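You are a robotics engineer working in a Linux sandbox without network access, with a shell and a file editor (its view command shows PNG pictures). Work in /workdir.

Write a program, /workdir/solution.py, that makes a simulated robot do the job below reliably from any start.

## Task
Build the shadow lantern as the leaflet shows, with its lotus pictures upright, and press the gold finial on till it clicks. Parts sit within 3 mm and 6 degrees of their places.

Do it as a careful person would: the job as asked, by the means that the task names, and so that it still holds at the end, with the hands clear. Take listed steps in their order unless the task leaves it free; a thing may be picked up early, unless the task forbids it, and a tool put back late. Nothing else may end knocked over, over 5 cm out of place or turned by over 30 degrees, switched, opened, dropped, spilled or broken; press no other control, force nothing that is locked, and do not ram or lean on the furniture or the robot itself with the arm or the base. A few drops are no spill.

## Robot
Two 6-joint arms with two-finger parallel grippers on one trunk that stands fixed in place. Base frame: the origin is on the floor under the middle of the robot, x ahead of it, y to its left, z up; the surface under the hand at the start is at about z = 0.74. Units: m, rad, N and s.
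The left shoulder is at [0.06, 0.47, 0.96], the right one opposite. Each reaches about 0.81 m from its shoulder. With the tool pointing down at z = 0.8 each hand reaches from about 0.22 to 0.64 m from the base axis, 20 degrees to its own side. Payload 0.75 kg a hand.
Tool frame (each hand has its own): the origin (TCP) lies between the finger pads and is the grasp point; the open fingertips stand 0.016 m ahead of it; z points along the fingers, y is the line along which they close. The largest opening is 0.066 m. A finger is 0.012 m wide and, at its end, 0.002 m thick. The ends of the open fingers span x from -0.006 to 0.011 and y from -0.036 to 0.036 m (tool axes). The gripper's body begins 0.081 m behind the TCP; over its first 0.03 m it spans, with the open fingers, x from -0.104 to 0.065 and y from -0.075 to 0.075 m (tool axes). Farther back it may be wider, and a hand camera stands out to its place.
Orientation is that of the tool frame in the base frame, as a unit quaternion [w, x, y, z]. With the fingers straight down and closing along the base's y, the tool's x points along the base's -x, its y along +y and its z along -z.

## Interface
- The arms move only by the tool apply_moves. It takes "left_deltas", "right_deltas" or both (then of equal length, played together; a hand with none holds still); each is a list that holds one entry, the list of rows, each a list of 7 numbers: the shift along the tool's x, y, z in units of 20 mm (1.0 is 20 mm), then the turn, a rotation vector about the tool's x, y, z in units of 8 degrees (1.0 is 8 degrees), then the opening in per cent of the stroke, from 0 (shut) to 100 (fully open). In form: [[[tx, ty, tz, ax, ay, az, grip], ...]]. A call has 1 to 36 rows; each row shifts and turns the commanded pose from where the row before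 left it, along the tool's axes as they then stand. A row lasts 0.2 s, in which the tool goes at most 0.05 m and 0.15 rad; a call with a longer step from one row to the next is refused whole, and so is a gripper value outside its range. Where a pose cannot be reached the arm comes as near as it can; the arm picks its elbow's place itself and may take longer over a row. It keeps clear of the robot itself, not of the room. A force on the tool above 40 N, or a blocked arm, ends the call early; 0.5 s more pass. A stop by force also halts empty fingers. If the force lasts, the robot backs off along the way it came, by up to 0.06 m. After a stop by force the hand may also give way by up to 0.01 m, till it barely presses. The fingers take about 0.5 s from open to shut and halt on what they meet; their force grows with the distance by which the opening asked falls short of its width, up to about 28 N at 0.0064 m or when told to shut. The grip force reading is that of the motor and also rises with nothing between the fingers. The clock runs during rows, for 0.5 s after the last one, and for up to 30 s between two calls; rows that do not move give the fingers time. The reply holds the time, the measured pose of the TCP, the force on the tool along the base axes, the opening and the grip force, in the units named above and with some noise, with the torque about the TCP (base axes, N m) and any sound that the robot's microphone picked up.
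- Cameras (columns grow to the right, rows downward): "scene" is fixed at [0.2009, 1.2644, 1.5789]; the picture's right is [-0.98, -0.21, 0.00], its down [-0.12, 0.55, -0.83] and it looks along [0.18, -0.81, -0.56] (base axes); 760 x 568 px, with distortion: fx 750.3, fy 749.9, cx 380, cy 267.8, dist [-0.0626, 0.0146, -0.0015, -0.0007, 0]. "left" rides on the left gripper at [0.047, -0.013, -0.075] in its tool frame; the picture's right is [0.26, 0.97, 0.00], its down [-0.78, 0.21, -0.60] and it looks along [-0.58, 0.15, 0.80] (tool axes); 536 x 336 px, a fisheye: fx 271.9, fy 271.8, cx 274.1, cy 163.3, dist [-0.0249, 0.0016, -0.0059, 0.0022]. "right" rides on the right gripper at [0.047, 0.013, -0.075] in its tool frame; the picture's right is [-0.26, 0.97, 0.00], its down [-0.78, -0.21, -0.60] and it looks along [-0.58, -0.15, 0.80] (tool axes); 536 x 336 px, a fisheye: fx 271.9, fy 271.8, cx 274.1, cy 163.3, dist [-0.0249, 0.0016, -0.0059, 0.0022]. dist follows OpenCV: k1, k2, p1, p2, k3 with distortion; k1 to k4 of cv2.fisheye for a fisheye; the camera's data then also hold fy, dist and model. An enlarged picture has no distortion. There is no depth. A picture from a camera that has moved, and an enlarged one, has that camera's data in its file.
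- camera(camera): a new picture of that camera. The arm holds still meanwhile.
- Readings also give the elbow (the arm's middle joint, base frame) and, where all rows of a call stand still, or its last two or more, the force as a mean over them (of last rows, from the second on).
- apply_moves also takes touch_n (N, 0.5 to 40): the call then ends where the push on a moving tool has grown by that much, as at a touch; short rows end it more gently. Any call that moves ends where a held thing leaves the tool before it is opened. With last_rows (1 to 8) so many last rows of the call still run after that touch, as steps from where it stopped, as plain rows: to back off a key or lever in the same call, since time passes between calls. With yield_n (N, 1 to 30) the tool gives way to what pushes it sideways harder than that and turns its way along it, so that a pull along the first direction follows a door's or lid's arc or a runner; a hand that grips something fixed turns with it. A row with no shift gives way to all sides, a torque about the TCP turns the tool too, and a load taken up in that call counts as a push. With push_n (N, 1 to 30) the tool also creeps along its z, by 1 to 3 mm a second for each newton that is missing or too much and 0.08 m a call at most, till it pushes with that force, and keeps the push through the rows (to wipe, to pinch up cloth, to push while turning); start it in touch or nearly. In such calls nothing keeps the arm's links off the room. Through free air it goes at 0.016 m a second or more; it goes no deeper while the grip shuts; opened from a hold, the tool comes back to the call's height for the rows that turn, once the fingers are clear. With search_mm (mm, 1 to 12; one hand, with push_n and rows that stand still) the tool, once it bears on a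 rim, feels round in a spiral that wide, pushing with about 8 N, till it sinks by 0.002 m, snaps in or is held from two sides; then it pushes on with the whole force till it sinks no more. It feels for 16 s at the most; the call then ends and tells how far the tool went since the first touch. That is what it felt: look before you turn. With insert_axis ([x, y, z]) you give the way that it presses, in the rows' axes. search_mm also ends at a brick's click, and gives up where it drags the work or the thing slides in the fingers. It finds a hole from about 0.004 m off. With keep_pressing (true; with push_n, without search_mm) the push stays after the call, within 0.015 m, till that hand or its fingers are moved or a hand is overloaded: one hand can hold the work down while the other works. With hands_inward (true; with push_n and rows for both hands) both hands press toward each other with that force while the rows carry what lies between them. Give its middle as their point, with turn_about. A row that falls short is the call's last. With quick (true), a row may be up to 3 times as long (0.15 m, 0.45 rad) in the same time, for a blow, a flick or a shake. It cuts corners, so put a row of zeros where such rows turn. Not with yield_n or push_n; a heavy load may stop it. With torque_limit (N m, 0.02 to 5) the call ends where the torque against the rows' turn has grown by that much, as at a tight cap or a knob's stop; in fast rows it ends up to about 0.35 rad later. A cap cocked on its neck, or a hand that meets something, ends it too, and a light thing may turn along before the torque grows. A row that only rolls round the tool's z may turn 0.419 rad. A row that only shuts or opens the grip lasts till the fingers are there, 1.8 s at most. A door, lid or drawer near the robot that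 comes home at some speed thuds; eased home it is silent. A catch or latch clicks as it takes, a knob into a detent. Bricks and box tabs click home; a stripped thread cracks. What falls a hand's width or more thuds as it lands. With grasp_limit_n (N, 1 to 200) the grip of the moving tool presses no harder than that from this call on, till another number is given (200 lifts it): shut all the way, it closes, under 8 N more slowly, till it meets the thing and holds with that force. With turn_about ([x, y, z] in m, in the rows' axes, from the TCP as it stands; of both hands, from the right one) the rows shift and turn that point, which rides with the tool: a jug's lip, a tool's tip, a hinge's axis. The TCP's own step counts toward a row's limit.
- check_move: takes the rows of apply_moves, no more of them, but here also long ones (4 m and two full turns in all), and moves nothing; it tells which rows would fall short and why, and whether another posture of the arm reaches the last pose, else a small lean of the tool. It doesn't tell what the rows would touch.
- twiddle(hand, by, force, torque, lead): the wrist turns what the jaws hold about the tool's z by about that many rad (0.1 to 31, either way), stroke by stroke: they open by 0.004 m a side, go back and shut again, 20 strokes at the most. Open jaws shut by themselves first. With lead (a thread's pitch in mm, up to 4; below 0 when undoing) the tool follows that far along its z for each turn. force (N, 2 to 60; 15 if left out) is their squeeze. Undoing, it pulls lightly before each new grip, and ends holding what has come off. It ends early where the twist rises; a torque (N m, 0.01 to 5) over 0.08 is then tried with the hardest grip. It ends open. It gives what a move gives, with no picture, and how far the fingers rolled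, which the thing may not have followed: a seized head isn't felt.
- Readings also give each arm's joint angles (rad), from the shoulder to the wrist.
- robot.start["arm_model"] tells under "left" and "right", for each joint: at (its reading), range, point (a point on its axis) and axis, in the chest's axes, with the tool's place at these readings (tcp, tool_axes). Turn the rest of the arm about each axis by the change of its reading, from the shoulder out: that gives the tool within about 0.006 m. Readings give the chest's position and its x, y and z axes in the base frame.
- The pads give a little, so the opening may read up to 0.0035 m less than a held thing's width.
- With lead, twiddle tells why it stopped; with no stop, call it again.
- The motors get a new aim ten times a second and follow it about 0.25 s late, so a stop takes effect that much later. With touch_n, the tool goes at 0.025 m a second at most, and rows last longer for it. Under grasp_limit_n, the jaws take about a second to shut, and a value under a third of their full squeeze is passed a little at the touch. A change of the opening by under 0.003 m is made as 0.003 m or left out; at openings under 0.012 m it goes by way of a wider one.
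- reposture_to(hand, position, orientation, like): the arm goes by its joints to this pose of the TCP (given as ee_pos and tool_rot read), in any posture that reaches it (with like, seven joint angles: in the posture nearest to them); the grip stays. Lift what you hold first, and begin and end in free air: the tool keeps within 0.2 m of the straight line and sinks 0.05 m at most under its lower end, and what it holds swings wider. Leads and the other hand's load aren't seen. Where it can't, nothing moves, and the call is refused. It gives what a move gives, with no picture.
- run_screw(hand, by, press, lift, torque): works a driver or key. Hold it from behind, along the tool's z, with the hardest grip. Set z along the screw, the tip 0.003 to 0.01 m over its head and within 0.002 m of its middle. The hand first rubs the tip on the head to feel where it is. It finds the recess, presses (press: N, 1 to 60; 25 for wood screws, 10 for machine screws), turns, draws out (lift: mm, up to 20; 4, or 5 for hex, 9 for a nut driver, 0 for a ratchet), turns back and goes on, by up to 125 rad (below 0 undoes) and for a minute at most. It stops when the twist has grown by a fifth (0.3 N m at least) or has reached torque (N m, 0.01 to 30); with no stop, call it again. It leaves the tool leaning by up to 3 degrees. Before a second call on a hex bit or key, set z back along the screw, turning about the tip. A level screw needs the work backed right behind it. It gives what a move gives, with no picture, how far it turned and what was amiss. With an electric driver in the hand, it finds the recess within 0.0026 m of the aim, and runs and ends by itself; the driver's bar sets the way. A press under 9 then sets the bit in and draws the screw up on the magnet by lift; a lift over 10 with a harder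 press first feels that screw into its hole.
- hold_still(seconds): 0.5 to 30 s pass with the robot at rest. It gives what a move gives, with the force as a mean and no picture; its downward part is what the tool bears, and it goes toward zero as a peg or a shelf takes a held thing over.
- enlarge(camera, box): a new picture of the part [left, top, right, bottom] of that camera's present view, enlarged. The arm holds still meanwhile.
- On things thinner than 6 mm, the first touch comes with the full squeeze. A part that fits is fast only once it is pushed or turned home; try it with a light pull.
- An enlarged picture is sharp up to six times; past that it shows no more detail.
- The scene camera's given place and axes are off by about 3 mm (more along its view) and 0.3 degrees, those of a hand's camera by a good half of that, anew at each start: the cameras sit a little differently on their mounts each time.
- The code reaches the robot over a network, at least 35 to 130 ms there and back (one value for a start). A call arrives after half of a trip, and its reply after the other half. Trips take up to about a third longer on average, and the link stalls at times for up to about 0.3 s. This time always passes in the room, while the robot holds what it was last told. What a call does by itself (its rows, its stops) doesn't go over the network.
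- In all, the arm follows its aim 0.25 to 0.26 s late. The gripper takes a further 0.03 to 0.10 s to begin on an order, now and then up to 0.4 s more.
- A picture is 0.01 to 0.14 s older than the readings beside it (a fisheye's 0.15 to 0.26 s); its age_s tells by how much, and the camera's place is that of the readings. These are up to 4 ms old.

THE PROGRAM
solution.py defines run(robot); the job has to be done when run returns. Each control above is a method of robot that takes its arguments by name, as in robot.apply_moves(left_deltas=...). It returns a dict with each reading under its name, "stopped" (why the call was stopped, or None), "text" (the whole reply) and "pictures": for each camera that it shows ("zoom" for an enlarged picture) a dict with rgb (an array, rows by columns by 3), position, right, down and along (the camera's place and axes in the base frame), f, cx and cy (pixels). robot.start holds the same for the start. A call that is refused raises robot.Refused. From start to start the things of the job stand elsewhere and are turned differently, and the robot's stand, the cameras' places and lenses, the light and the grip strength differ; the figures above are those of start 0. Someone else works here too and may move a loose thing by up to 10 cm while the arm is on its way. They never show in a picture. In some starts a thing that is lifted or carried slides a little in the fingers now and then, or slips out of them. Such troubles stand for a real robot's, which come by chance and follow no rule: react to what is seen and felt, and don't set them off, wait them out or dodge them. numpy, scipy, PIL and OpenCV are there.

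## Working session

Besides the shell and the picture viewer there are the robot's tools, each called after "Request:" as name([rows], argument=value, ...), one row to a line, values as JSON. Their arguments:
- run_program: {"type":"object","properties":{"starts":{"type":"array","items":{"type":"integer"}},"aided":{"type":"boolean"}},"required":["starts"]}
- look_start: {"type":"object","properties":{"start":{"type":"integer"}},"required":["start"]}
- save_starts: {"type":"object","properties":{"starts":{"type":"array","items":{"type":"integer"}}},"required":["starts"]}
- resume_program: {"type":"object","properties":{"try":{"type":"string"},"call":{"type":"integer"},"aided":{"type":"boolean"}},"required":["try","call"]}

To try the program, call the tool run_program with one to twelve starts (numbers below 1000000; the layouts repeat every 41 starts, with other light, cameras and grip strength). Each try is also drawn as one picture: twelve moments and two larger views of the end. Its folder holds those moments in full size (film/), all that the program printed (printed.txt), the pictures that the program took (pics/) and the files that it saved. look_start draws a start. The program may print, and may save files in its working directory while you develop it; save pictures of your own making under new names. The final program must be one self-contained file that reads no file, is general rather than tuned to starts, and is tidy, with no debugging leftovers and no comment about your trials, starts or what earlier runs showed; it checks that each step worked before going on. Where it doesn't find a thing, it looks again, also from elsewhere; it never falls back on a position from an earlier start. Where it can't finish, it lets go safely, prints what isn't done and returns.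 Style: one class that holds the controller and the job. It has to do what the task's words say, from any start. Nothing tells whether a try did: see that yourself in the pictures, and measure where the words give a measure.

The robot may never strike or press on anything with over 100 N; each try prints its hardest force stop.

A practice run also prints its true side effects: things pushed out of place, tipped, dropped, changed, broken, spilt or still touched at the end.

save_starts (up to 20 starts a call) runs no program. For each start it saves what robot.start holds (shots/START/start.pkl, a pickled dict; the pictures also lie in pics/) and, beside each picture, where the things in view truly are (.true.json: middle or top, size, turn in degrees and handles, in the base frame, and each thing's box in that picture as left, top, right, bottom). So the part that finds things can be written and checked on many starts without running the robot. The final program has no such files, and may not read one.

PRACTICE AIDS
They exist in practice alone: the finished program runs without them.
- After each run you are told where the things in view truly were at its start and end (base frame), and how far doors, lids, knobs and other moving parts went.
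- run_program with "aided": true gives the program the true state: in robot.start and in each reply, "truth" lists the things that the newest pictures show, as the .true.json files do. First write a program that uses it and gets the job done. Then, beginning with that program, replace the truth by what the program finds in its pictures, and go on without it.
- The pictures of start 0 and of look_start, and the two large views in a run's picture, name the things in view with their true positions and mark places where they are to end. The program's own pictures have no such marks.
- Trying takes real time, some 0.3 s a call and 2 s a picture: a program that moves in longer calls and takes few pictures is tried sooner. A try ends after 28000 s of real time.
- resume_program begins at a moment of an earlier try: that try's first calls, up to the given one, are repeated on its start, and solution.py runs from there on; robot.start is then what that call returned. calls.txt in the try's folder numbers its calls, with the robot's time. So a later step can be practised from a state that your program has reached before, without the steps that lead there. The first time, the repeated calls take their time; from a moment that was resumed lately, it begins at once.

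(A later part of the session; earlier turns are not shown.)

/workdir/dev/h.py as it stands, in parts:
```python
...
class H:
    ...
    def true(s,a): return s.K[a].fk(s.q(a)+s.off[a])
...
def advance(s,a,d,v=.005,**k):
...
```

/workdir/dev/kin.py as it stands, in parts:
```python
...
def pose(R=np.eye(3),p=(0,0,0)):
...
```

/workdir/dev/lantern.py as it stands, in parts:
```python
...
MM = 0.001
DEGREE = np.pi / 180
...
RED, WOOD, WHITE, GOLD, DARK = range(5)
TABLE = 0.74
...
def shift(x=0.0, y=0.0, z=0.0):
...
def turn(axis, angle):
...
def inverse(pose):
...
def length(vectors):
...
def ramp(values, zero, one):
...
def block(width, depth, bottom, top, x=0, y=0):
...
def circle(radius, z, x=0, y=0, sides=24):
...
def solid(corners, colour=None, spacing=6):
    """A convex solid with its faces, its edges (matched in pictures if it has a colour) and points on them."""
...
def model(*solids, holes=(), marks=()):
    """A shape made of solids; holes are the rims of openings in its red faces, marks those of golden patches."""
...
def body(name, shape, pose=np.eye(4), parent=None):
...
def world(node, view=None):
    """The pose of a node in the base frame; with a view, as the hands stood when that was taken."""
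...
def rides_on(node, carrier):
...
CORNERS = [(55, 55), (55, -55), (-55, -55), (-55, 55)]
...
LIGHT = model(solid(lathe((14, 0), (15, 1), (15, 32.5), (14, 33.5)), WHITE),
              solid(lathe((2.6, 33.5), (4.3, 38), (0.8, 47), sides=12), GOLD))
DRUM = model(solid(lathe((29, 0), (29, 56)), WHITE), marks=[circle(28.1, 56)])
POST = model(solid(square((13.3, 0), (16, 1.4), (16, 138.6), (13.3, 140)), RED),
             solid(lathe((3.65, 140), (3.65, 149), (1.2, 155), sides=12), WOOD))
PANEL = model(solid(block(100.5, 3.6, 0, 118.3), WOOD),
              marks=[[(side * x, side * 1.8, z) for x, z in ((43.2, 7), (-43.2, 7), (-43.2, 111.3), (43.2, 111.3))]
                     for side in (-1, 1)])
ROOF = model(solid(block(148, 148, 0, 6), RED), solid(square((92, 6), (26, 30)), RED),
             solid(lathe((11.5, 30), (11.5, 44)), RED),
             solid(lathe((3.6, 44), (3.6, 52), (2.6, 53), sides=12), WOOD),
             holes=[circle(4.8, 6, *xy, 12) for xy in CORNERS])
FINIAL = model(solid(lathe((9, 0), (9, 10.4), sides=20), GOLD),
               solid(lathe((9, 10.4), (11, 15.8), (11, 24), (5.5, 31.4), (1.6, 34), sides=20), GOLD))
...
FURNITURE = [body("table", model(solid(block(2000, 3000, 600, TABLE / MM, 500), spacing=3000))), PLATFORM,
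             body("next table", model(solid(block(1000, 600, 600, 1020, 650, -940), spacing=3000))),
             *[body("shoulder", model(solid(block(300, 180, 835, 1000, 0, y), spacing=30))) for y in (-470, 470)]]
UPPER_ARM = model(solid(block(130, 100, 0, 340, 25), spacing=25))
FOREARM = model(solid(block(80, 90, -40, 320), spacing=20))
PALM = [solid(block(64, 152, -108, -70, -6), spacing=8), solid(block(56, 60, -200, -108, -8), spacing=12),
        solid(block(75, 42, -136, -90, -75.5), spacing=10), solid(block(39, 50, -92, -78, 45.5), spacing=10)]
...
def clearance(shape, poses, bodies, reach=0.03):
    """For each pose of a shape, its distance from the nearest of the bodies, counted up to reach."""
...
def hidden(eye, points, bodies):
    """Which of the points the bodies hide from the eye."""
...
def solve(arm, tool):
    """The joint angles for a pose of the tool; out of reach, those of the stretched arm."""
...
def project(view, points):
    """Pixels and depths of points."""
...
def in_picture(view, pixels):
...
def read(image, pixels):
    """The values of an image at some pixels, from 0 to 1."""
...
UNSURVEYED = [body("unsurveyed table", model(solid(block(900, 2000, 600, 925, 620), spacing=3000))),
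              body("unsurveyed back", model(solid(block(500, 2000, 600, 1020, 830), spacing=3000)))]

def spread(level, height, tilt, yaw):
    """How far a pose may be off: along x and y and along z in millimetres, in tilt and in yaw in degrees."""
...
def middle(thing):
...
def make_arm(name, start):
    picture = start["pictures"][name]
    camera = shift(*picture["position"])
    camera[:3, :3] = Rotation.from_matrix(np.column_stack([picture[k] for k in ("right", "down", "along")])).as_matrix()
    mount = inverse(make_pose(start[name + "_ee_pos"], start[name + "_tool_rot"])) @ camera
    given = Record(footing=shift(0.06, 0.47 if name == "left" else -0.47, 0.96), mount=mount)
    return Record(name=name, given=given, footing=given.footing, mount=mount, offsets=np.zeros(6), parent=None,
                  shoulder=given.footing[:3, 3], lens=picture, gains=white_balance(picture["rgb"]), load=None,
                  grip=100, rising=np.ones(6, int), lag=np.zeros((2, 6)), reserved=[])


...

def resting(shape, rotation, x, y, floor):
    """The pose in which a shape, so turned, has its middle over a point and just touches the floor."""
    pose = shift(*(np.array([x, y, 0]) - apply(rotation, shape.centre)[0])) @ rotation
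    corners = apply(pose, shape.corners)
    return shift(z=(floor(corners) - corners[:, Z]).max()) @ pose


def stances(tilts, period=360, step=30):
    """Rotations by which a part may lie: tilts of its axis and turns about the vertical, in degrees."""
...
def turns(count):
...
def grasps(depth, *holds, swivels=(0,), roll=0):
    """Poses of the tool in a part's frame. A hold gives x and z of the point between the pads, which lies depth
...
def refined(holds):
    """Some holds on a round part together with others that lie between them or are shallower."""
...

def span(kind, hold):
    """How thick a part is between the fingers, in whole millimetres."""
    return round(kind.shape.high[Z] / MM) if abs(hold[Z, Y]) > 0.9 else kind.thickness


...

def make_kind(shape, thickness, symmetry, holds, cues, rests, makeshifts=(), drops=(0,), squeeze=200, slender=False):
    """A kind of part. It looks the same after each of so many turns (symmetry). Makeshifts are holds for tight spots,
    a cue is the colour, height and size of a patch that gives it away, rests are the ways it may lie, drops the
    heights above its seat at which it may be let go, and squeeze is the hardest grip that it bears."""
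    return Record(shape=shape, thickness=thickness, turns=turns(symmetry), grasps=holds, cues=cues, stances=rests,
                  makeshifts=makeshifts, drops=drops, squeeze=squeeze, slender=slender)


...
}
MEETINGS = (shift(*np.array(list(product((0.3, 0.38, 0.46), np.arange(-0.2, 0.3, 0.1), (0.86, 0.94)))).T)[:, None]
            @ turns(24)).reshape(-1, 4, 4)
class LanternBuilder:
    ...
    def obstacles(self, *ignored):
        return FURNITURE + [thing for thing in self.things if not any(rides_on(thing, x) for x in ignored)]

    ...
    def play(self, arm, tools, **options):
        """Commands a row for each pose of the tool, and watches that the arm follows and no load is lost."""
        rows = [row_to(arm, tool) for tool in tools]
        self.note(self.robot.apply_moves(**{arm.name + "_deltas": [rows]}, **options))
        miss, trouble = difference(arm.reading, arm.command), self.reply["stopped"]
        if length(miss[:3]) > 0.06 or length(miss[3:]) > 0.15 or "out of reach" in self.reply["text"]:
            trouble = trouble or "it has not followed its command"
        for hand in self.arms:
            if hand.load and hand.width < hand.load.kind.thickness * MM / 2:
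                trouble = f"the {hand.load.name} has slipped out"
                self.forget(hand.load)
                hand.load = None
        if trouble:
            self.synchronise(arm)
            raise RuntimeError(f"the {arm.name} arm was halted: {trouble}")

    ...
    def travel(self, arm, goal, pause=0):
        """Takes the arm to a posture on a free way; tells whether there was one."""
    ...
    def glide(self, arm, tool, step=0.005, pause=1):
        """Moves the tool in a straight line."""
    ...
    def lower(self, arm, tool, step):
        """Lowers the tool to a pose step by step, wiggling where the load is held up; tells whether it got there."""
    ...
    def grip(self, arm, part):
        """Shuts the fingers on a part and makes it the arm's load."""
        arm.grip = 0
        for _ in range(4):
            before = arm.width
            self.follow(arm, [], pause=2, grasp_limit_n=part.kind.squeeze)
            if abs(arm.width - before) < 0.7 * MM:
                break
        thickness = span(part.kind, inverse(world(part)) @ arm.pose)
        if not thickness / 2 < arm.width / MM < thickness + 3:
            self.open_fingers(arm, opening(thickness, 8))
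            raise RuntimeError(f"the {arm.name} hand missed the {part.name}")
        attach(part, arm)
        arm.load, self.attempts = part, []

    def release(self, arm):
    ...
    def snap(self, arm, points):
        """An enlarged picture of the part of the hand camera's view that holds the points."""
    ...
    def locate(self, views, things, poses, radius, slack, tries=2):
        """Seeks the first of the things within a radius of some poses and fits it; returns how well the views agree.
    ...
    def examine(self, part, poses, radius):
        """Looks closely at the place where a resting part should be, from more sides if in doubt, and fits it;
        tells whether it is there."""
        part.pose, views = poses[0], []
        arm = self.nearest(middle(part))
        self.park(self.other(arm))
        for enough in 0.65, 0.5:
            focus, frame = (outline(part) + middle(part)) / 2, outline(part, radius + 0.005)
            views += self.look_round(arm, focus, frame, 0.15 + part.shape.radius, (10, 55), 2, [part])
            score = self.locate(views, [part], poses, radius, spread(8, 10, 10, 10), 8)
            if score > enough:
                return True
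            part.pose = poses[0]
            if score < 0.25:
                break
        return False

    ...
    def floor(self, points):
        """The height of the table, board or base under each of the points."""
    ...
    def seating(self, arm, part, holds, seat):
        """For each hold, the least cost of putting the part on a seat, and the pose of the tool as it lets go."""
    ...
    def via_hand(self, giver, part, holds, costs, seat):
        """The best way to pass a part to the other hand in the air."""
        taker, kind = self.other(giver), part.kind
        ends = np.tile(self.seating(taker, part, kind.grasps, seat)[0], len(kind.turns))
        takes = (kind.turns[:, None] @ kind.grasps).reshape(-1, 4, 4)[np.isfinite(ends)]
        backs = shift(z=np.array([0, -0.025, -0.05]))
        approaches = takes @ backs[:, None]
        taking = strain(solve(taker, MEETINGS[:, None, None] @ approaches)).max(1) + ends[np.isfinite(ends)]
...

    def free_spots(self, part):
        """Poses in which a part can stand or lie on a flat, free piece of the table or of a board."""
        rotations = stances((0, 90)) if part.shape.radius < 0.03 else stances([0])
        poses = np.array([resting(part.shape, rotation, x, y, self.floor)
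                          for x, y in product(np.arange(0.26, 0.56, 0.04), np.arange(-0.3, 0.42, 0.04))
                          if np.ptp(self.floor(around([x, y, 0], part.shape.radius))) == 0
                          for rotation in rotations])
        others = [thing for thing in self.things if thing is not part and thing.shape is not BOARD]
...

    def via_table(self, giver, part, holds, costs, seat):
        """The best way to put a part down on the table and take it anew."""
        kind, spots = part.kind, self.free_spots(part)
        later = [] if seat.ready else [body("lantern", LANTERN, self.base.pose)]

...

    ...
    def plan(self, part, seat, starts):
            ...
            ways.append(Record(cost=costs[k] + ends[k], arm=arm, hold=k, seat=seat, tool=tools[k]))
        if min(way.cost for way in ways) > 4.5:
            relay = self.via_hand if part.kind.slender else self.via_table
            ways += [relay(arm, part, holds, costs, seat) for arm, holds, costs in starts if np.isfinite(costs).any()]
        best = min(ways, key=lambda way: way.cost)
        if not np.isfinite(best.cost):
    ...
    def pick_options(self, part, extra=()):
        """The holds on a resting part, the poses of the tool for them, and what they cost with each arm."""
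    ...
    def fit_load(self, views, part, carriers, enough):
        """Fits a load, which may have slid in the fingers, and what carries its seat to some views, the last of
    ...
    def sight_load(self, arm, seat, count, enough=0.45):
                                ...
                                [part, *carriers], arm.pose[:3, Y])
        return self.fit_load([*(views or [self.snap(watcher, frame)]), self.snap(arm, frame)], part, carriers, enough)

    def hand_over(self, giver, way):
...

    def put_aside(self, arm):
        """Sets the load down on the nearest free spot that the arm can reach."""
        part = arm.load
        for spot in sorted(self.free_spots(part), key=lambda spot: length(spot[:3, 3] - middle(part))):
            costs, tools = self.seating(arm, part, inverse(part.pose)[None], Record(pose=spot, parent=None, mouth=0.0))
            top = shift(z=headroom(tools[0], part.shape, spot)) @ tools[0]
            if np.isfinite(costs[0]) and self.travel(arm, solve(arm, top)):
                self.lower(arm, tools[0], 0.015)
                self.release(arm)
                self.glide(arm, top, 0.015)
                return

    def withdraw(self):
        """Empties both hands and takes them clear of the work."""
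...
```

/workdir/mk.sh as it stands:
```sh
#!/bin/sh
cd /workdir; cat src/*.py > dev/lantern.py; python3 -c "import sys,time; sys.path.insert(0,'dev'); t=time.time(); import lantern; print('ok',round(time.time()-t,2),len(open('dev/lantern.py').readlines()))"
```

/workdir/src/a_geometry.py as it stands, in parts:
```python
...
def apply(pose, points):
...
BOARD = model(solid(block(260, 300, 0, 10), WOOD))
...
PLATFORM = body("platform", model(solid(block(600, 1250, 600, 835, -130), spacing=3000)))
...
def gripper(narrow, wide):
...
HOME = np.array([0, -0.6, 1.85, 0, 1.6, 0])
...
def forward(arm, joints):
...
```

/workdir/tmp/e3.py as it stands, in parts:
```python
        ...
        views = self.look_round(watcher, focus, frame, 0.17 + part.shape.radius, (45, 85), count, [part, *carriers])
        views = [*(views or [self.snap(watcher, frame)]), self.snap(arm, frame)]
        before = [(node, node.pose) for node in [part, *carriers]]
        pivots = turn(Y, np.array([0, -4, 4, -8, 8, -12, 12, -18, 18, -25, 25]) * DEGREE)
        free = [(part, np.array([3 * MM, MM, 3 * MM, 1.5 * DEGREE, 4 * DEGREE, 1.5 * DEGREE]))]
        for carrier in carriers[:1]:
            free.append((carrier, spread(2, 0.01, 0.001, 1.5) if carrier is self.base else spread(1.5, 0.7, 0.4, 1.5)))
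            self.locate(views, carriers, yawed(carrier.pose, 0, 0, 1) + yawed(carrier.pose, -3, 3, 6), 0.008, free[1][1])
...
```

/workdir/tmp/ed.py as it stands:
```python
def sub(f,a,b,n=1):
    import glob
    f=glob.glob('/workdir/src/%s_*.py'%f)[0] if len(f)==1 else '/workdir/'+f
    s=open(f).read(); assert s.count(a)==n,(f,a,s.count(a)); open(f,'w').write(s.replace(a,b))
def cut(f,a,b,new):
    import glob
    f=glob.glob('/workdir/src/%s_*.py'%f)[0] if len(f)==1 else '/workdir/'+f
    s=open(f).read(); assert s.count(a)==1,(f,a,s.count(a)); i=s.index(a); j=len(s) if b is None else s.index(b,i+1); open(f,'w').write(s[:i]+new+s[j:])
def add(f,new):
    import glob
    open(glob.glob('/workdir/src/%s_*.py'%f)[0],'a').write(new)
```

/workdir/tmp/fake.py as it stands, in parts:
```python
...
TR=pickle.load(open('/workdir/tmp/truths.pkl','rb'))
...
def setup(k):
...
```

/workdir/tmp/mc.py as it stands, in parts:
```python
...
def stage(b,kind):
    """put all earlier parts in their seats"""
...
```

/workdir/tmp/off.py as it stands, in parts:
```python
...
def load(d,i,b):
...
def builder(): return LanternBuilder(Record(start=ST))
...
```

View /workdir/tmp/m.png

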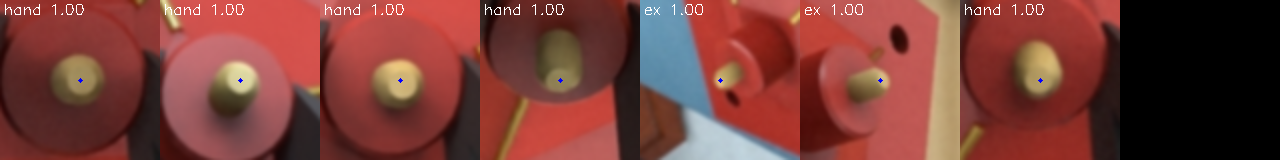

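```bash
cd /workdir/tmp; cat > d5.py <<'E'
from off import *
import json,collections
R=collections.defaultdict(list); ext=[]
for d in glob.glob('/workdir/shots/*'):
    try: st=pickle.load(open(d+'/start.pkl','rb'))
    except Exception: continue
    T={}
    for f in glob.glob(d+'/pics/*.true.json')+glob.glob(d+'/*.true.json'):
        j=json.load(open(f)); j=j if isinstance(j,list) else j.get('things',j)
        for t in j: T[t['name']+str(np.round(t['centre'],2))]=t
    b=[t for t in T.values() if t['name']=='lantern base']
    if not b: continue
    b=b[0]; own=[]
    for t in T.values():
        mine=any(k in t['name'] for k in ('lantern','tea light','drum','post','panel','roof','finial'))
        R[t['name'] if not mine or 'leaflet' in t['name'] else 'own'].append([*t['centre'],t['centre'][1]-b['centre'][1],*t['size'],t['yaw']])
for n,r in R.items():
    r=np.array(r); print('%-34s'%n[:34],len(r),np.round(r.min(0),3).tolist(),np.round(r.max(0),3).tolist())
b=builder(); a=b.arms[1]; T=forward(a,HOME); print(np.round(T,3).tolist()); c=apply(T,gripper(66,66).corners); print(c[c[:,1]<-.52].min(0).round(3).tolist(),c.min(0).round(3).tolist())
E
python3 d5.py
```

```text
Traceback (most recent call last):
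  File "/workdir/tmp/d5.py", line 16, in <module>
    R[t['name'] if not mine or 'leaflet' in t['name'] else 'own'].append([*t['centre'],t['centre'][1]-b['centre'][1],*t['size'],t['yaw']])
                                                                                                                      ~^^^^^^^^
KeyError: 'size'
```

```bash
cd /workdir/tmp; python3 - <<'E'
import json,glob
f=glob.glob('/workdir/shots/0/pics/*scene.true.json')[0]; j=json.load(open(f)); j=j if isinstance(j,list) else j.get('things',j)
for t in j[:40]:
    if 'post' not in t['name'] and 'panel' not in t['name']: print({k:v for k,v in t.items() if k!='box'})
E
sed -i "s/\*t\['size'\],/*t.get('extent',t.get('size',[0,0,0])),/" d5.py; python3 d5.py
```

```text
{'name': 'lantern base', 'centre': [0.442, 0.119, 0.799], 'size': [0.156, 0.156, 0.118], 'yaw': -97.0, 'tilt': 0, 'foot_top_z': [0.74, 0.858]}
{'name': 'lantern roof', 'centre': [0.329, 0.502, 0.776], 'size': [0.148, 0.148, 0.053], 'yaw': -149.0, 'tilt': 0, 'foot_top_z': [0.75, 0.803]}
{'name': 'battery tea light', 'centre': [0.278, 0.11, 0.764], 'size': [0.03, 0.03, 0.047], 'yaw': 93.0, 'tilt': 0, 'foot_top_z': [0.74, 0.787]}
{'name': 'battery tea light', 'centre': [0.279, -0.158, 0.773], 'size': [0.03, 0.03, 0.047], 'yaw': -43.0, 'tilt': 0, 'foot_top_z': [0.75, 0.797]}
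{'name': 'shadow drum', 'centre': [0.288, -0.009, 0.778], 'size': [0.058, 0.058, 0.056], 'yaw': 61.0, 'tilt': 0, 'foot_top_z': [0.75, 0.806]}
{'name': 'lantern finial', 'centre': [0.566, 0.513, 0.751], 'size': [0.022, 0.022, 0.034], 'yaw': 2.0, 'tilt': 90, 'foot_top_z': [0.738, 0.764]}Traceback (most recent call last):
  File "/workdir/tmp/d5.py", line 16, in <module>
    R[t['name'] if not mine or 'leaflet' in t['name'] else 'own'].append([*t['centre'],t['centre'][1]-b['centre'][1],*t.get('extent',t.get('size',[0,0,0])),t['yaw']])
                                                                                                                                                            ~^^^^^^^
KeyError: 'yaw'
```

```bash
cd /workdir/tmp; sed -i "s/t\['yaw'\]\])/t.get('yaw',0)])/" d5.py; python3 d5.py
```

```text
own                                1793 [0.201, -0.476, 0.751, -0.496, 0.016, 0.004, 0.026, -180.0] [0.669, 0.633, 0.827, 0.477, 0.26, 0.3, 0.155, 180.0]
shadow lantern leaflet             13 [0.619, 0.007, 0.873, -0.04, 0.42, 0.193, 0.265, -100.0] [0.75, 0.152, 0.873, 0.033, 0.42, 0.193, 0.265, -81.0]
cake box leaflet                   5 [0.33, -0.851, 0.873, -0.851, 0.42, 0.193, 0.265, 0.0] [0.38, -0.651, 0.873, -0.82, 0.42, 0.193, 0.265, 0.0]
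red cake box left front ear        1 [0.276, -0.98, 0.741, -1.019, 0.0, 0.0, 0.0, 0.0] [0.276, -0.98, 0.741, -1.019, 0.0, 0.0, 0.0, 0.0]
red cake box left back ear         1 [0.408, -0.83, 0.741, -0.999, 0.0, 0.0, 0.0, 0.0] [0.408, -0.83, 0.741, -0.999, 0.0, 0.0, 0.0, 0.0]
red cake box left side             1 [0.318, -0.929, 0.741, -1.027, 0.0, 0.0, 0.0, 0.0] [0.318, -0.929, 0.741, -1.027, 0.0, 0.0, 0.0, 0.0]
[[-0.958, 0.0, 0.287, 0.282], [0.0, 1.0, 0.0, -0.47], [-0.287, 0.0, -0.958, 1.145], [0.0, 0.0, 0.0, 1.0]]
[0.226, -0.546, 1.176] [0.194, -0.546, 1.126]
```

```bash
cd /workdir/tmp; cat > e26.py <<'E'
from ed import *
# keep-out
sub('a','''             body("next table", model(solid(block(1000, 600, 600, 1020, 650, -940), spacing=3000))),
''','')
sub('a','''UPPER_ARM = model(''','''NEXT_WORK_PLACE = model(solid(block(1000, 600, 600, 1020, 600, -1020), spacing=3000))
UPPER_ARM = model(''')
sub('c','''              body("unsurveyed back", model(solid(block(500, 2000, 600, 1020, 830), spacing=3000)))]''',
'''              body("unsurveyed back", model(solid(block(500, 2000, 600, 1020, 830), spacing=3000))),
              body("unsurveyed side", NEXT_WORK_PLACE, shift(0, 0.19, 0.04))]''')
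sub('d','''        return FURNITURE + [thing for thing in self.things if not any(rides_on(thing, x) for x in ignored)]''',
'''        fixed = [*FURNITURE, body("next work place", NEXT_WORK_PLACE, shift(y=max(self.base.pose[Y, 3], 0.08)))]
        return fixed + [thing for thing in self.things if not any(rides_on(thing, x) for x in ignored)]''')
# holes in the roof's underside
sub('a','''             holes=[circle(4.8, 6, *xy, 12) for xy in CORNERS])''',
'''             holes=[circle(4.8, z, *xy, 12)[::order] for xy in CORNERS for z, order in ((6, 1), (0, -1))])''')
# which side is up
sub('c','''def resting(shape, rotation''','''def yellowness(view, part, pose, scene):
    """How strongly a view speaks for or against a part being at a pose, going by the yellow sign on its top. Only
    the far half of the sign counts, and only if seen at a slant, since the drum's vanes also show through its tube."""
    sign = part.kind.sign
    eye = apply(inverse(pose), view.pose[:3, 3])[0] - sign.mean(0)
    points = apply(pose, sign[sign[:, :2] @ eye[:2] <= 0])
    pixels, steepness = project(view, points)[0], eye[Z] / length(eye)
    others = [thing for thing in scene if thing is not part] + view.blockers
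    seen = in_picture(view, pixels) & ~hidden(view.pose[:3, 3], points, others)
    votes = seen * (read(view.colours[WOOD], pixels[None])[0] - 0.35)
    return votes.mean() * ramp(steepness, 0.3, 0.45) * ramp(steepness, 0.98, 0.94)


def turn_over_if_wrong(views, part, scene):
    """Turns the model of a part over if the views show its sign on the other side; tells whether it did."""
    if part.kind.sign is None:
        return False
    pivot = shift(*part.shape.solids[0].centre)
    over = pivot @ turn(X, np.pi) @ inverse(pivot)
    now, turned = (sum(yellowness(view, part, world(part, view) @ change, scene) for view in views)
                   for change in (np.eye(4), over))
    wrong = turned > now + 0.1 and apply(world(part) @ over, part.shape.corners)[:, Z].min() > TABLE - 0.01
    if wrong:
        part.pose = part.pose @ over
    return wrong


def resting(shape, rotation''')
sub('d','''            if score > enough:
                return True
            part.pose = poses[0]''','''            if score > enough:
                if turn_over_if_wrong(views, part, self.things):
                    self.locate(views, [part], [part.pose], 0.003, spread(3, 3, 3, 3))
                return True
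            part.pose = poses[0]''')
sub('g','''        return self.fit_load([*(views or [self.snap(watcher, frame)]), self.snap(arm, frame)], part, carriers, enough)
''','''        views = [*(views or [self.snap(watcher, frame)]), self.snap(arm, frame)]
        seen = self.fit_load(views, part, carriers, enough)
        if seen and turn_over_if_wrong(views, part, self.things):
            raise RuntimeError(f"the {part.name} is held the wrong way round")
        return seen
''')
# holds on overturned parts
sub('c','''def span(kind, hold):
    """How thick a part is between the fingers, in whole millimetres."""
    return round(kind.shape.high[Z] / MM) if abs(hold[Z, Y]) > 0.9 else kind.thickness
''','''def brim_grasps():
    """Holds on the brim of the roof, from all sides that leave the palm clear of it."""
    square_on = grasps(3, (62, 3, 90, 90), roll=90)
    holds = np.vstack([shift(y=y * MM) @ square_on @ turn(Y, slant * DEGREE)
                       for y, slant in product((-45, 0, 45), range(-60, 61, 15))])
    return holds[clearance(model(*PALM), holds, [body("roof", ROOF)]) > 0.01]


def span(kind, hold):
    """How thick a part is between the fingers, in whole millimetres."""
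    return kind.axial if abs(hold[Z, Y]) > 0.9 else kind.thickness
''')
cut('c','def make_kind(','MEETINGS = ','''def make_kind(shape, thickness, symmetry, holds, cues, rests, **traits):
    """A kind of part. It looks the same after each of so many turns (symmetry), a cue is the colour, height and size
    of a patch that gives it away, and rests are the ways it may lie. Of its traits, makeshifts are holds for tight
    spots, axial is its thickness if gripped along its axis, drops are the heights above its seat at which it may be
    let go, squeeze is the hardest grip that it bears, and the sign is a ring of yellow points on its top."""
    traits = dict(makeshifts=(), axial=0, drops=(0,), squeeze=200, slender=False, sign=None) | traits
    return Record(shape=shape, thickness=thickness, turns=turns(symmetry), grasps=holds, cues=cues, stances=rests,
                  **traits)


LIGHT_GRASPS = grasps(10, (0, 25, 0, 135))
FINIAL_GRASPS = grasps(10, (0, 19.5, 0, 135))
KINDS = {
    "tea light": make_kind(LIGHT, 30, 24, LIGHT_GRASPS, [(WHITE, 0.025, 0.022)], stances((0, 70, 90)),
                           makeshifts=[refined(LIGHT_GRASPS)], drops=(3, 7, 11)),
    "drum": make_kind(DRUM, 58, 24, grasps(4, (0, 42, 0, 75)), [(GOLD, 0.06, 0.045), (WHITE, 0.04, 0.045)],
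                      stances((0, 10, 17, 90)), makeshifts=[grasps(4, (0, 28, 90, 90), (0, 14, 105, 180))],
                      squeeze=6, sign=circle(18.5, 56, sides=48) * MM),
    "post": make_kind(POST, 16, 4, grasps(3, (0, 128, 0, 75), (0, 108, 30, 90), (0, 70, 60, 90)),
                      [(RED, 0.015, 0.014)], stances([90], step=8), slender=True),
    "panel": make_kind(PANEL, 4, 2, grasps(4, *[(x, 114, 0, 60) for x in (-25, 0, 25)], (44, 112, 30, 90),
                                           (47, 70, 60, 90)),
                       [(GOLD, 0.008, 0.08)], stances([90], step=8), drops=(0, 12, 24), slender=True),
    "roof": make_kind(ROOF, 23, 4, grasps(9, (0, 39, 0, 45), swivels=range(0, 90, 15)), [(RED, 0.025, 0.12)],
                      stances([0], 90, 6) + stances((115, 147), step=8), makeshifts=[brim_grasps()], axial=6,
                      sign=circle(1, 51) * MM),
    "finial": make_kind(FINIAL, 22, 24, FINIAL_GRASPS, [(GOLD, 0.015, 0.016)], stances((0, 90, 110)), axial=34,
                        makeshifts=[refined(FINIAL_GRASPS), refined(grasps(10, (0, 17, 90, 90), roll=90))]),
}
''')
sub('d','hand.width < hand.load.kind.thickness * MM / 2','hand.width < hand.span * MM / 2')
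sub('d','arm.load, self.attempts = part, []','arm.load, arm.span, self.attempts = part, thickness, []')
sub('c','grip=100, rising=','span=0, grip=100, rising=')
# relays
sub('f','''        ends = np.tile(self.seating(taker, part, kind.grasps, seat)[0], len(kind.turns))
''','''        ends = np.tile(self.seating(taker, part, kind.grasps, seat)[0], len(kind.turns))
        ends = ends if kind.slender else np.minimum(ends, 8)
''')
sub('f','''        if min(way.cost for way in ways) > 4.5:
            relay = self.via_hand if part.kind.slender else self.via_table
            ways += [relay(arm, part, holds, costs, seat) for arm, holds, costs in starts if np.isfinite(costs).any()]
''','''        starts = [start for start in starts if np.isfinite(start[2]).any()]
        relays = [(self.via_hand, 4.5)] if part.kind.slender else [(self.via_table, 4.5), (self.via_hand, 100)]
        for relay, too_dear in relays[:1 + seat.ready]:
            if min(way.cost for way in ways) > too_dear:
                ways += [relay(arm, part, holds, costs, seat) for arm, holds, costs in starts]
''')
sub('f','''    def free_spots(self, part):
        """Poses in which a part can stand or lie on a flat, free piece of the table or of a board."""
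        rotations = stances((0, 90)) if part.shape.radius < 0.03 else stances([0])
''','''    def free_spots(self, part, tilts):
        """Poses in which a part can rest at these tilts on a flat, free piece of the table or of a board."""
''')
sub('f','for rotation in rotations])','for rotation in stances(tilts)]).reshape(-1, 4, 4)')
sub('f','''        """The best way to put a part down on the table and take it anew."""
        kind, spots = part.kind, self.free_spots(part)
''','''        """The best way to put a part down on the table and take it anew. It may be laid on its side if it is small or
        is held from its lower end."""
        kind, may_lie = part.kind, part.shape.radius < 0.03 or (part.shape is DRUM and holds[:, Z, Z].max() > -0.1)
        spots = self.free_spots(part, (0, 90) if may_lie else [0])
''')
cut('g','    def put_aside(','    def withdraw(','''    def put_aside(self, arm):
        """Sets the load down on the nearest free spot that the arm can reach, or else on whatever lies below it."""
        part = arm.load
        for spot in sorted(self.free_spots(part, (0, 90, 180)), key=lambda spot: length(spot[:3, 3] - middle(part))):
            costs, tools = self.seating(arm, part, inverse(part.pose)[None], Record(pose=spot, parent=None, mouth=0.0))
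            if np.isfinite(costs[0]) and self.travel(arm, solve(arm, shift(z=0.1) @ tools[0])):
                break
        top, corners = arm.pose, apply(world(part), part.shape.corners)
        self.lower(arm, shift(z=(self.floor(corners) - corners[:, Z]).max()) @ top, 0.015)
        self.release(arm)
        self.glide(arm, top, 0.015)

''')
E
python3 e26.py && ../mk.sh && awk 'length>120' ../dev/lantern.py
cat > d6.py <<'E'
from fake import *
b=setup(11); part=b.parts[2]; b.cur=part; arm=b.arms[0]; print(len(KINDS['roof'].makeshifts[0]))
for p in b.parts[:2]: p.pose,p.parent=b.seats[b.parts.index(p)].pose,b.base
seat=b.seats[2]
for k in range(0,12,2):
    hold=part.kind.grasps[k]; c,t=b.seating(arm,part,hold[None],seat); sp=b.free_spots(part,[0])
    print(k,c,len(sp),[round(b.seating(arm,part,hold[None],Record(pose=s,parent=None,mouth=0.))[0][0],1) for s in sp][:30])
E
python3 d6.py
```

```text
ok 0.46 1855
42
0 [inf] 18 [np.float64(0.3), np.float64(0.0), np.float64(0.0), np.float64(inf), np.float64(inf), np.float64(inf), np.float64(inf), np.float64(0.0), np.float64(0.0), np.float64(0.1), np.float64(inf), np.float64(inf), np.float64(inf), np.float64(inf), np.float64(0.0), np.float64(0.0), np.float64(0.0), np.float64(0.0)]
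2 [0.4] 18 [np.float64(0.4), np.float64(0.3), np.float64(0.1), np.float64(inf), np.float64(inf), np.float64(inf), np.float64(inf), np.float64(0.0), np.float64(0.0), np.float64(0.0), np.float64(inf), np.float64(inf), np.float64(inf), np.float64(inf), np.float64(0.0), np.float64(0.0), np.float64(0.0), np.float64(0.1)]
4 [0.4] 18 [np.float64(0.4), np.float64(0.4), np.float64(0.3), np.float64(inf), np.float64(inf), np.float64(inf), np.float64(3.2), np.float64(0.1), np.float64(0.1), np.float64(0.1), np.float64(inf), np.float64(inf), np.float64(inf), np.float64(inf), np.float64(0.1), np.float64(0.1), np.float64(0.2), np.float64(0.2)]
6 [0.5] 18 [np.float64(0.6), np.float64(0.5), np.float64(0.4), np.float64(inf), np.float64(inf), np.float64(inf), np.float64(1.4), np.float64(0.3), np.float64(0.2), np.float64(0.2), np.float64(inf), np.float64(inf), np.float64(inf), np.float64(1.5), np.float64(0.3), np.float64(0.3), np.float64(0.3), np.float64(0.3)]
8 [0.6] 18 [np.float64(inf), np.float64(inf), np.float64(inf), np.float64(inf), np.float64(inf), np.float64(inf), np.float64(inf), np.float64(inf), np.float64(inf), np.float64(inf), np.float64(inf), np.float64(inf), np.float64(inf), np.float64(inf), np.float64(inf), np.float64(inf), np.float64(inf), np.float64(inf)]
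10 [0.7] 18 [np.float64(inf), np.float64(inf), np.float64(inf), np.float64(inf), np.float64(inf), np.float64(inf), np.float64(inf), np.float64(inf), np.float64(inf), np.float64(inf), np.float64(inf), np.float64(inf), np.float64(inf), np.float64(inf), np.float64(inf), np.float64(inf), np.float64(inf), np.float64(inf)]
```

```bash
cd /workdir; ./mk.sh; cmp solution.py backup/052/solution.py && echo "solution.py = validated version"; diff <(cat backup/052/src/*.py) dev/lantern.py | grep -c '^[<>]'; ls tmp/e26.py tmp/d6.py; grep -n "def put_aside" -A14 src/g_job.py; cat tmp/mc.py
```

```text
ok 0.68 1855
solution.py = validated version
119
tmp/d6.py
tmp/e26.py
316:    def put_aside(self, arm):
317-        """Sets the load down on the nearest free spot that the arm can reach, or else on whatever lies below it."""
318-        part = arm.load
319-        for spot in sorted(self.free_spots(part, (0, 90, 180)), key=lambda spot: length(spot[:3, 3] - middle(part))):
320-            costs, tools = self.seating(arm, part, inverse(part.pose)[None], Record(pose=spot, parent=None, mouth=0.0))
321-            if np.isfinite(costs[0]) and self.travel(arm, solve(arm, shift(z=0.1) @ tools[0])):
322-                break
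323-        top, corners = arm.pose, apply(world(part), part.shape.corners)
324-        self.lower(arm, shift(z=(self.floor(corners) - corners[:, Z]).max()) @ top, 0.015)
325-        self.release(arm)
326-        self.glide(arm, top, 0.015)
327-
328-    def withdraw(self):
329-        """Empties both hands and takes them clear of the work."""
330-        for arm in self.arms:
from fake import *
B.look_round=lambda s,*a:[0]; B.sight_load=lambda *a:True
def reach(o,s,arm,q): s.follow(arm,[q])
w('reach',reach)
ORDER=list(KINDS)
def stage(b,kind):
    """put all earlier parts in their seats"""
    for seat in b.seats:
        if ORDER.index(seat.name)<ORDER.index(kind):
            p=[p for p in b.parts if p.kind is seat.kind and p not in [s.part for s in b.seats]][0]
            p.pose,p.parent,seat.part=seat.pose,b.base,p
    if kind=='finial': b.seats[-1].ready=True
def moved(b,part,rng):
    others=[t for t in b.things if t is not part and t.shape is not BOARD]+[PLATFORM]
    for _ in range(200):
        r,a=rng.uniform(.03,.1),rng.uniform(0,7); c=middle(part); x,y=c[0]+r*np.cos(a),c[1]+r*np.sin(a)
        R=np.eye(4); R[:3,:3]=world(part)[:3,:3]
        if part.shape is not FINIAL: R=stances([0 if R[2,2]>.8 else 90])[0] if part.shape is not ROOF else turn(Z,np.arctan2(R[1,0],R[0,0]))
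        R=turn(Z,rng.uniform(-.3,.3) if R[2,2]>.8 else rng.uniform(0,7))@R
        P=resting(part.shape,R,x,y,b.floor)
        if np.ptp(b.floor(apply(P,part.shape.corners)))==0 and clearance(part.shape,P[None],others,.04)[0]>.012: return P
def trial(a):
    k,kind,seed=a; rng=np.random.default_rng([k,seed,ORDER.index(kind)]); b=setup(k)
    ps=[p for p in b.parts if p.kind is KINDS[kind]]
    if not ps: return None
    stage(b,kind); part=ps[seed%len(ps)]; P=moved(b,part,rng)
    if P is None: return None
    part.pose=P; seat=[s for s in b.seats if s.name==kind][seed//2%len(ps)]; b.cur=part
    near=[(t.name,round(clearance(part.shape,P[None],[t],.1)[0]*1e3)) for t in b.things+[PLATFORM] if t is not part and t.shape is not BOARD and clearance(part.shape,P[None],[t],.1)[0]<.06]
    info='%s %s ax%s %s'%(a,(middle(part)*1e3).round(),P[:3,2].round(1),near)
    try:
        for _ in range(4):
            if b.advance(part,seat): break
        else: return kind,'LOOP',info,b.say
    except (RuntimeError,LookupError) as e: return kind,'FAIL '+str(e)[:30],info,b.say
    return kind,'ok',info,b.say
if __name__=='__main__':
    from multiprocessing import Pool
    import collections
    kinds=[ORDER[int(c)] for c in sys.argv[1]]; n=int(sys.argv[2]); C=collections.Counter()
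    for r in Pool(2).imap(trial,[(k,kind,s) for kind in kinds for k in TR for s in range(n)]):
        if r:
            C[r[0],r[1][:4]]+=1
            if r[1]!='ok': print(r[1],r[2],' '.join(r[3][-4:]),flush=True)
    print(C)
```

```bash
cd /workdir/tmp
echo "L.turn_over_if_wrong=lambda *a:False" > /tmp/ins.txt; sed -i '/^def w(n,f):/i L.turn_over_if_wrong=lambda *a:False' fake.py
cat > mc2.py <<'E'
from mc import *
CASES={'di':('drum',180),'dl':('drum',90),'du':('drum',0),'ro':('roof',147),'ru':('roof',0),'pl':('post',90),'ll':('tea light',90),'fl':('finial',90)}
def fallen(b,part,tilt,rng):
    others=[t for t in b.things if t is not part and t.shape is not BOARD]+[PLATFORM]; c=middle(part)[:2]; e=b.base.pose[:2,3]
    for _ in range(300):
        x,y=c+rng.uniform(0,1)*(e-c)+rng.normal(0,.05,2)
        P=resting(part.shape,turn(Z,rng.uniform(0,7))@turn(X,np.radians(tilt))@turn(Z,rng.integers(4)*np.pi/2),x,y,b.floor)
        if (tilt==147 or np.ptp(b.floor(apply(P,part.shape.corners)))==0) and clearance(part.shape,P[None],others,.04)[0]>.002: return P
def trial(a):
    k,case,seed=a; kind,tilt=CASES[case]; rng=np.random.default_rng([k,seed,tilt]); b=setup(k)
    ps=[p for p in b.parts if p.kind is KINDS[kind]]
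    if not ps: return None
    stage(b,kind); part=ps[seed%len(ps)]; P=fallen(b,part,tilt,rng)
    if P is None: return None
    part.pose,part.parent=P,None; seat=[s for s in b.seats if s.name==kind][seed%len(ps)]; b.cur=part; t=time.process_time()
    near=[(t.name,round(clearance(part.shape,P[None],[t],.1)[0]*1e3)) for t in b.things+[PLATFORM] if t is not part and t.shape is not BOARD and clearance(part.shape,P[None],[t],.1)[0]<.04]
    info='%s %s ax%s %s pick %s'%(a,(middle(part)*1e3).round().tolist(),P[:3,2].round(1).tolist(),near,b.pick_options(part).costs.min((1,2)))
    try:
        for _ in range(6):
            if b.advance(part,seat): break
        else: return case,'LOOP',info,b.say
    except (RuntimeError,LookupError) as e: return case,'FAIL '+str(e)[:20],info,b.say
    return case,'ok',info+' cpu%.0f'%(time.process_time()-t),b.say
if __name__=='__main__':
    from multiprocessing import Pool
    import collections
    n=int(sys.argv[2]); C=collections.Counter()
    for r in Pool(2).imap(trial,[(k,c,s) for c in sys.argv[1].split(',') for k in TR for s in range(n)]):
        if r:
            C[r[0],r[1][:4]]+=1
            if r[1]!='ok' or len(sys.argv)>3: print(r[1],r[2],' '.join(r[3][-9:]),flush=True)
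    print(C)
E
time OMP_NUM_THREADS=1 timeout 560 python3 mc2.py di,ro 1 v 2>&1 | cut -c1-230
```

```text
ok (0, 'di', 0) [293.0, 95.0, 768.0] ax[0.0, -0.0, -1.0] [('base', 38)] pick [0.  0.3] cpu3 | drum  Rt3.8 Rt3.1 | drum  L0.7 L0.7
ok (1, 'di', 0) [231.0, -88.0, 768.0] ax[0.0, -0.0, -1.0] [('finial 1', 31), ('platform', 32)] pick [0.5 0.1] cpu4 | drum  Lt4.2 Lt3.6 | drum  L1.2 L0.7
FAIL there is no way to b (2, 'di', 0) [566.0, -189.0, 768.0] ax[-0.0, 0.0, -1.0] [('panel 3', 34), ('panel 4', 33), ('panel rack', 28), ('leaflet', 29)] pick [inf 1.1] | drum 
ok (3, 'di', 0) [546.0, -255.0, 768.0] ax[0.0, -0.0, -1.0] [('leaflet', 28)] pick [inf 0.1] cpu3 | drum  Rt5.6 Rt4.6 | drum  R2.4 R0.7
ok (4, 'di', 0) [237.0, -110.0, 768.0] ax[-0.0, -0.0, -1.0] [('platform', 38)] pick [0.5 0.1] cpu3 | drum  Rt3.9 Rt3.9 | drum  R1.2 R0.5
ok (5, 'di', 0) [430.0, -340.0, 768.0] ax[0.0, -0.0, -1.0] [] pick [inf  0.] cpu2 | drum  Rt3.9 Rt3.2 | drum  R0.8 R0.5
ok (6, 'di', 0) [317.0, 0.0, 778.0] ax[-0.0, -0.0, -1.0] [] pick [0. 0.] cpu4 | drum  Rt3.8 Rt3.3 | drum  L0.8 L0.6
FAIL there is no way to b (7, 'di', 0) [653.0, -303.0, 768.0] ax[0.0, -0.0, -1.0] [] pick [inf 0.6] | drum 
ok (8, 'di', 0) [314.0, -40.0, 768.0] ax[0.0, -0.0, -1.0] [('base', 18)] pick [0. 0.] cpu4 | drum  Rt3.9 Rt3.3 | drum  R1.0 R0.7
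ok (9, 'di', 0) [371.0, 90.0, 768.0] ax[-0.0, -0.0, -1.0] [('base', 34)] pick [0.  0.3] cpu3 | drum  Lt3.9 Lt3.3 | drum  L1.0 L0.7
ok (10, 'di', 0) [337.0, -24.0, 778.0] ax[-0.0, -0.0, -1.0] [] pick [0. 0.] cpu3 | drum  Rt3.9 Rt3.3 | drum  L0.9 L0.6
ok (11, 'di', 0) [327.0, -155.0, 778.0] ax[0.0, -0.0, -1.0] [] pick [0.8 0. ] cpu3 | drum  Rt4.2 Rt3.3 | drum  R1.1 R0.7
ok (12, 'di', 0) [230.0, -103.0, 778.0] ax[0.0, -0.0, -1.0] [('platform', 31)] pick [0.6 0.1] cpu3 | drum  Rt4.2 Rt3.2 | drum  R0.8 R0.5
ok (13, 'di', 0) [347.0, 37.0, 768.0] ax[-0.0, -0.0, -1.0] [('base', 32)] pick [0.  0.1] cpu3 | drum  Lt4.0 Lt3.2 | drum  L1.0 L0.7
ok (14, 'di', 0) [244.0, 19.0, 768.0] ax[0.0, -0.0, -1.0] [('finial 1', 39)] pick [0.1 0.1] cpu4 | drum  Lt4.1 Lt3.3 | drum  L1.0 L0.7
ok (15, 'di', 0) [376.0, 48.0, 768.0] ax[0.0, 0.0, -1.0] [('base', 23), ('finial 1', 39)] pick [0.  0.2] cpu3 | drum  Rt4.0 Rt3.1 | drum  L0.7 L0.7
ok (16, 'di', 0) [404.0, 5.0, 768.0] ax[0.0, 0.0, -1.0] [] pick [0.1 0.1] cpu3 | drum  Rt3.9 Rt3.4 | drum  L0.8 L0.8
ok (17, 'di', 0) [286.0, -79.0, 768.0] ax[0.0, -0.0, -1.0] [('finial 1', 30)] pick [0.1 0. ] cpu3 | drum  Rt3.9 Rt3.5 | drum  R0.8 R0.5
ok (18, 'di', 0) [419.0, -155.0, 778.0] ax[-0.0, 0.0, -1.0] [('panel 1', 21), ('panel 2', 21), ('panel rack', 11)] pick [3.1 0.2] cpu3 | drum  Rt4.1 Rt3.7 | drum  L1.0 L0.7
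ok (19, 'di', 0) [326.0, -150.0, 778.0] ax[0.0, -0.0, -1.0] [('panel 1', 38), ('panel rack', 24)] pick [0.9 0.1] cpu4 | drum  Lt4.2 Lt4.5 | drum  L0.9 L0.5
ok (20, 'di', 0) [324.0, -161.0, 778.0] ax[0.0, 0.0, -1.0] [('panel 1', 25), ('panel rack', 13)] pick [1.2 0.1] cpu4 | drum  Lt5.1 Lt3.8 | drum  L1.2 L0.8
ok (21, 'di', 0) [369.0, -191.0, 778.0] ax[-0.0, -0.0, -1.0] [('panel 1', 24), ('panel 2', 23), ('panel rack', 12)] pick [inf 0.3] cpu2 | drum  Rt3.8 Rt3.1 | drum  R0.8 R0.5
FAIL there is no way to b (22, 'di', 0) [304.0, -243.0, 768.0] ax[0.0, -0.0, -1.0] [] pick [inf 0.1] | drum  Rt4.4
ok (23, 'di', 0) [307.0, -91.0, 778.0] ax[0.0, -0.0, -1.0] [] pick [0.2 0. ] cpu3 | drum  Rt4.0 Rt3.1 | drum  R0.9 R0.5
ok (24, 'di', 0) [388.0, -47.0, 768.0] ax[-0.0, -0.0, -1.0] [('base', 2)] pick [0.3 0. ] cpu3 | drum  Rt3.9 Rt3.4 | drum  L0.8 L0.7
ok (25, 'di', 0) [531.0, -134.0, 768.0] ax[0.0, -0.0, -1.0] [('leaflet', 17)] pick [inf 0.5] cpu3 | drum  Rt5.4 Rt4.8 | drum  R0.9 R0.5
ok (26, 'di', 0) [354.0, 244.0, 768.0] ax[-0.0, 0.0, -1.0] [('base', 20)] pick [ 0. inf] cpu2 | drum  Lt3.9 Lt3.6 | drum  L1.0 L0.6
ok (28, 'di', 0) [365.0, -305.0, 768.0] ax[0.0, 0.0, -1.0] [] pick [inf  0.] cpu2 | drum  Rt3.7 Rt3.5 | drum  R0.7 R0.5
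ok (29, 'di', 0) [218.0, -464.0, 768.0] ax[-0.0, -0.0, -1.0] [('platform', 19)] pick [inf 0.1] cpu2 | drum  Rt3.8 Rt3.6 | drum  R1.0 R0.7
ok (0, 'ro', 0) [337.0, 484.0, 774.0] ax[-0.1, -0.5, -0.8] [] pick [4.6 inf] cpu2 | roof  Lh6.6 Lh1.9 R0.2
ok (1, 'ro', 0) [376.0, 257.0, 774.0] ax[0.5, 0.1, -0.8] [('post  rack', 30)] pick [4.8 inf] cpu2 | roof  Lh6.4 Lh1.6 R0.1
ok (2, 'ro', 0) [431.0, 526.0, 773.0] ax[-0.5, -0.2, -0.8] [('post  rack', 7)] pick [4.7 inf] cpu2 | roof  Lh6.5 Lh1.7 R0.2
ok (3, 'ro', 0) [288.0, 484.0, 764.0] ax[0.1, -0.5, -0.8] [('platform', 33)] pick [4.6 inf] cpu2 | roof  Lh6.3 Lh1.6 R0.1
ok (4, 'ro', 0) [342.0, 252.0, 774.0] ax[0.4, 0.4, -0.8] [] pick [4.6 inf] cpu2 | roof  Lh6.2 Lh1.6 R0.1
FAIL there is no way to b (5, 'ro', 0) [347.0, 362.0, 774.0] ax[0.2, -0.5, -0.8] [('post  rack', 10)] pick [6.7 inf] | roof 
FAIL there is no way to b (6, 'ro', 0) [363.0, 378.0, 774.0] ax[0.5, -0.2, -0.8] [] pick [inf inf] | roof 
ok (7, 'ro', 0) [389.0, 224.0, 764.0] ax[0.4, 0.3, -0.8] [] pick [4.7 inf] cpu2 | roof  Lh6.3 Lh1.6 R0.1
ok (8, 'ro', 0) [319.0, 568.0, 764.0] ax[-0.2, -0.5, -0.8] [] pick [4.7 inf] cpu2 | roof  Lh6.2 Lh1.6 R0.1
ok (9, 'ro', 0) [298.0, 489.0, 774.0] ax[0.5, -0.1, -0.8] [('platform', 39)] pick [ 5. inf] cpu2 | roof  Lh14.5 Lh9.4 Rt2.2 | roof  L0.1 L0.1
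FAIL there is no way to b (10, 'ro', 0) [338.0, 388.0, 774.0] ax[0.3, -0.5, -0.8] [] pick [4.8 inf] | roof  Lh14.4 HIT-3(take_hold) Lh9.5
ok (11, 'ro', 0) [393.0, 167.0, 774.0] ax[-0.1, 0.5, -0.8] [('base', 3), ('post 3', 14), ('post 4', 37), ('panel 1', 27), ('panel 3', 22), ('post  rack', 23)] pick [4.7 inf] cpu2 | roof  Lh6.3 Lh1.6 R0.1
ok (12, 'ro', 0) [280.0, 428.0, 774.0] ax[0.1, -0.5, -0.8] [('platform', 18)] pick [4.6 inf] cpu2 | roof  Lh6.5 Lh1.8 R0.3
ok (13, 'ro', 0) [398.0, 366.0, 774.0] ax[0.3, -0.5, -0.8] [('post  rack', 40)] pick [4.8 inf] cpu1 | roof  Lh6.6 Lh1.8 R0.2
ok (14, 'ro', 0) [292.0, 216.0, 774.0] ax[0.5, 0.1, -0.8] [('base', 28), ('post 3', 28), ('panel 1', 40), ('panel 3', 35), ('platform', 33)] pick [4.7 inf] cpu2 | roof  Lh6.3 Lh1.6 R0.1
ok (15, 'ro', 0) [394.0, 254.0, 774.0] ax[0.1, -0.5, -0.8] [] pick [4.8 7. ] cpu2 | roof  Lh6.8 Lh2.0 R0.5
ok (16, 'ro', 0) [446.0, 405.0, 764.0] ax[0.1, -0.5, -0.8] [] pick [4.7 inf] cpu2 | roof  Lh8.3 Lh3.6 R2.0
ok (17, 'ro', 0) [323.0, 105.0, 774.0] ax[0.1, 0.5, -0.8] [('base', 4), ('post 3', 11), ('panel 1', 24), ('panel 3', 18), ('finial 1', 39)] pick [4.6 inf] cpu2 | roof  Lh6.2 Lh1.6 R0.1
ok (18, 'ro', 0) [408.0, 308.0, 774.0] ax[-0.0, 0.5, -0.8] [('base', 25), ('post 4', 32), ('panel 3', 37)] pick [4.6 inf] cpu2 | roof  Lh6.9 Lh2.2 R0.4
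ok (19, 'ro', 0) [335.0, 280.0, 774.0] ax[-0.5, -0.0, -0.8] [('finial 1', 20), ('post  rack', 15)] pick [6.2 inf] cpu1 | roof  Lh7.8 HIT-8(take_hold) HIT-9(take_hold) HIT-9(take_hold) HIT-8(take_hold) Lh1.6 R0.1
ok (20, 'ro', 0) [270.0, 370.0, 774.0] ax[0.5, 0.0, -0.8] [('platform', 17)] pick [4.7 inf] cpu2 | roof  Lh6.4 Lh1.6 R0.1
ok (21, 'ro', 0) [375.0, 304.0, 774.0] ax[0.1, 0.5, -0.8] [('post  rack', 33)] pick [4.6 inf] cpu2 | roof  Lh6.3 Lh1.6 R0.1
ok (22, 'ro', 0) [296.0, 395.0, 774.0] ax[0.5, -0.3, -0.8] [('finial 1', 38), ('platform', 22)] pick [6.1 inf] cpu2 | roof  Lh8.5 Lh2.4 R0.5
ok (23, 'ro', 0) [409.0, 406.0, 774.0] ax[0.5, -0.0, -0.8] [] pick [6.1 inf] cpu1 | roof  Lh8.1 Lh2.0 R0.3
ok (24, 'ro', 0) [399.0, 230.0, 774.0] ax[0.2, -0.5, -0.8] [] pick [5.  5.8] cpu2 | roof  Lh6.8 Lh1.8 R0.3
ok (25, 'ro', 0) [319.0, 457.0, 764.0] ax[0.5, -0.1, -0.8] [] pick [5.6 inf] cpu2 | roof  Lh7.6 Lh1.9 R0.3
ok (26, 'ro', 0) [438.0, 488.0, 774.0] ax[-0.5, 0.2, -0.8] [('post  rack', 7)] pick [4.7 inf] cpu2 | roof  Lh14.2 Lh9.5 Rt2.4 | roof  L0.1 L0.0
ok (28, 'ro', 0) [445.0, 367.0, 774.0] ax[0.3, 0.4, -0.8] [('post  rack', 29)] pick [4.7 inf] cpu2 | roof  Lh6.6 Lh1.8 R0.3
ok (29, 'ro', 0) [410.0, 192.0, 774.0] ax[0.4, 0.3, -0.8] [('base', 20), ('post 3', 32), ('panel 1', 40), ('panel 3', 31), ('finial 1', 2), ('post  rack', 30)] pick [4.7 inf] cpu2 | roof  Lh6.2 Lh1.5 R0.0
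Counter({('di', 'ok'): 26, ('ro', 'ok'): 26, ('di', 'FAIL'): 3, ('ro', 'FAIL'): 3})
real	1m8.535s
user	2m7.431s
sys	0m5.125s
```

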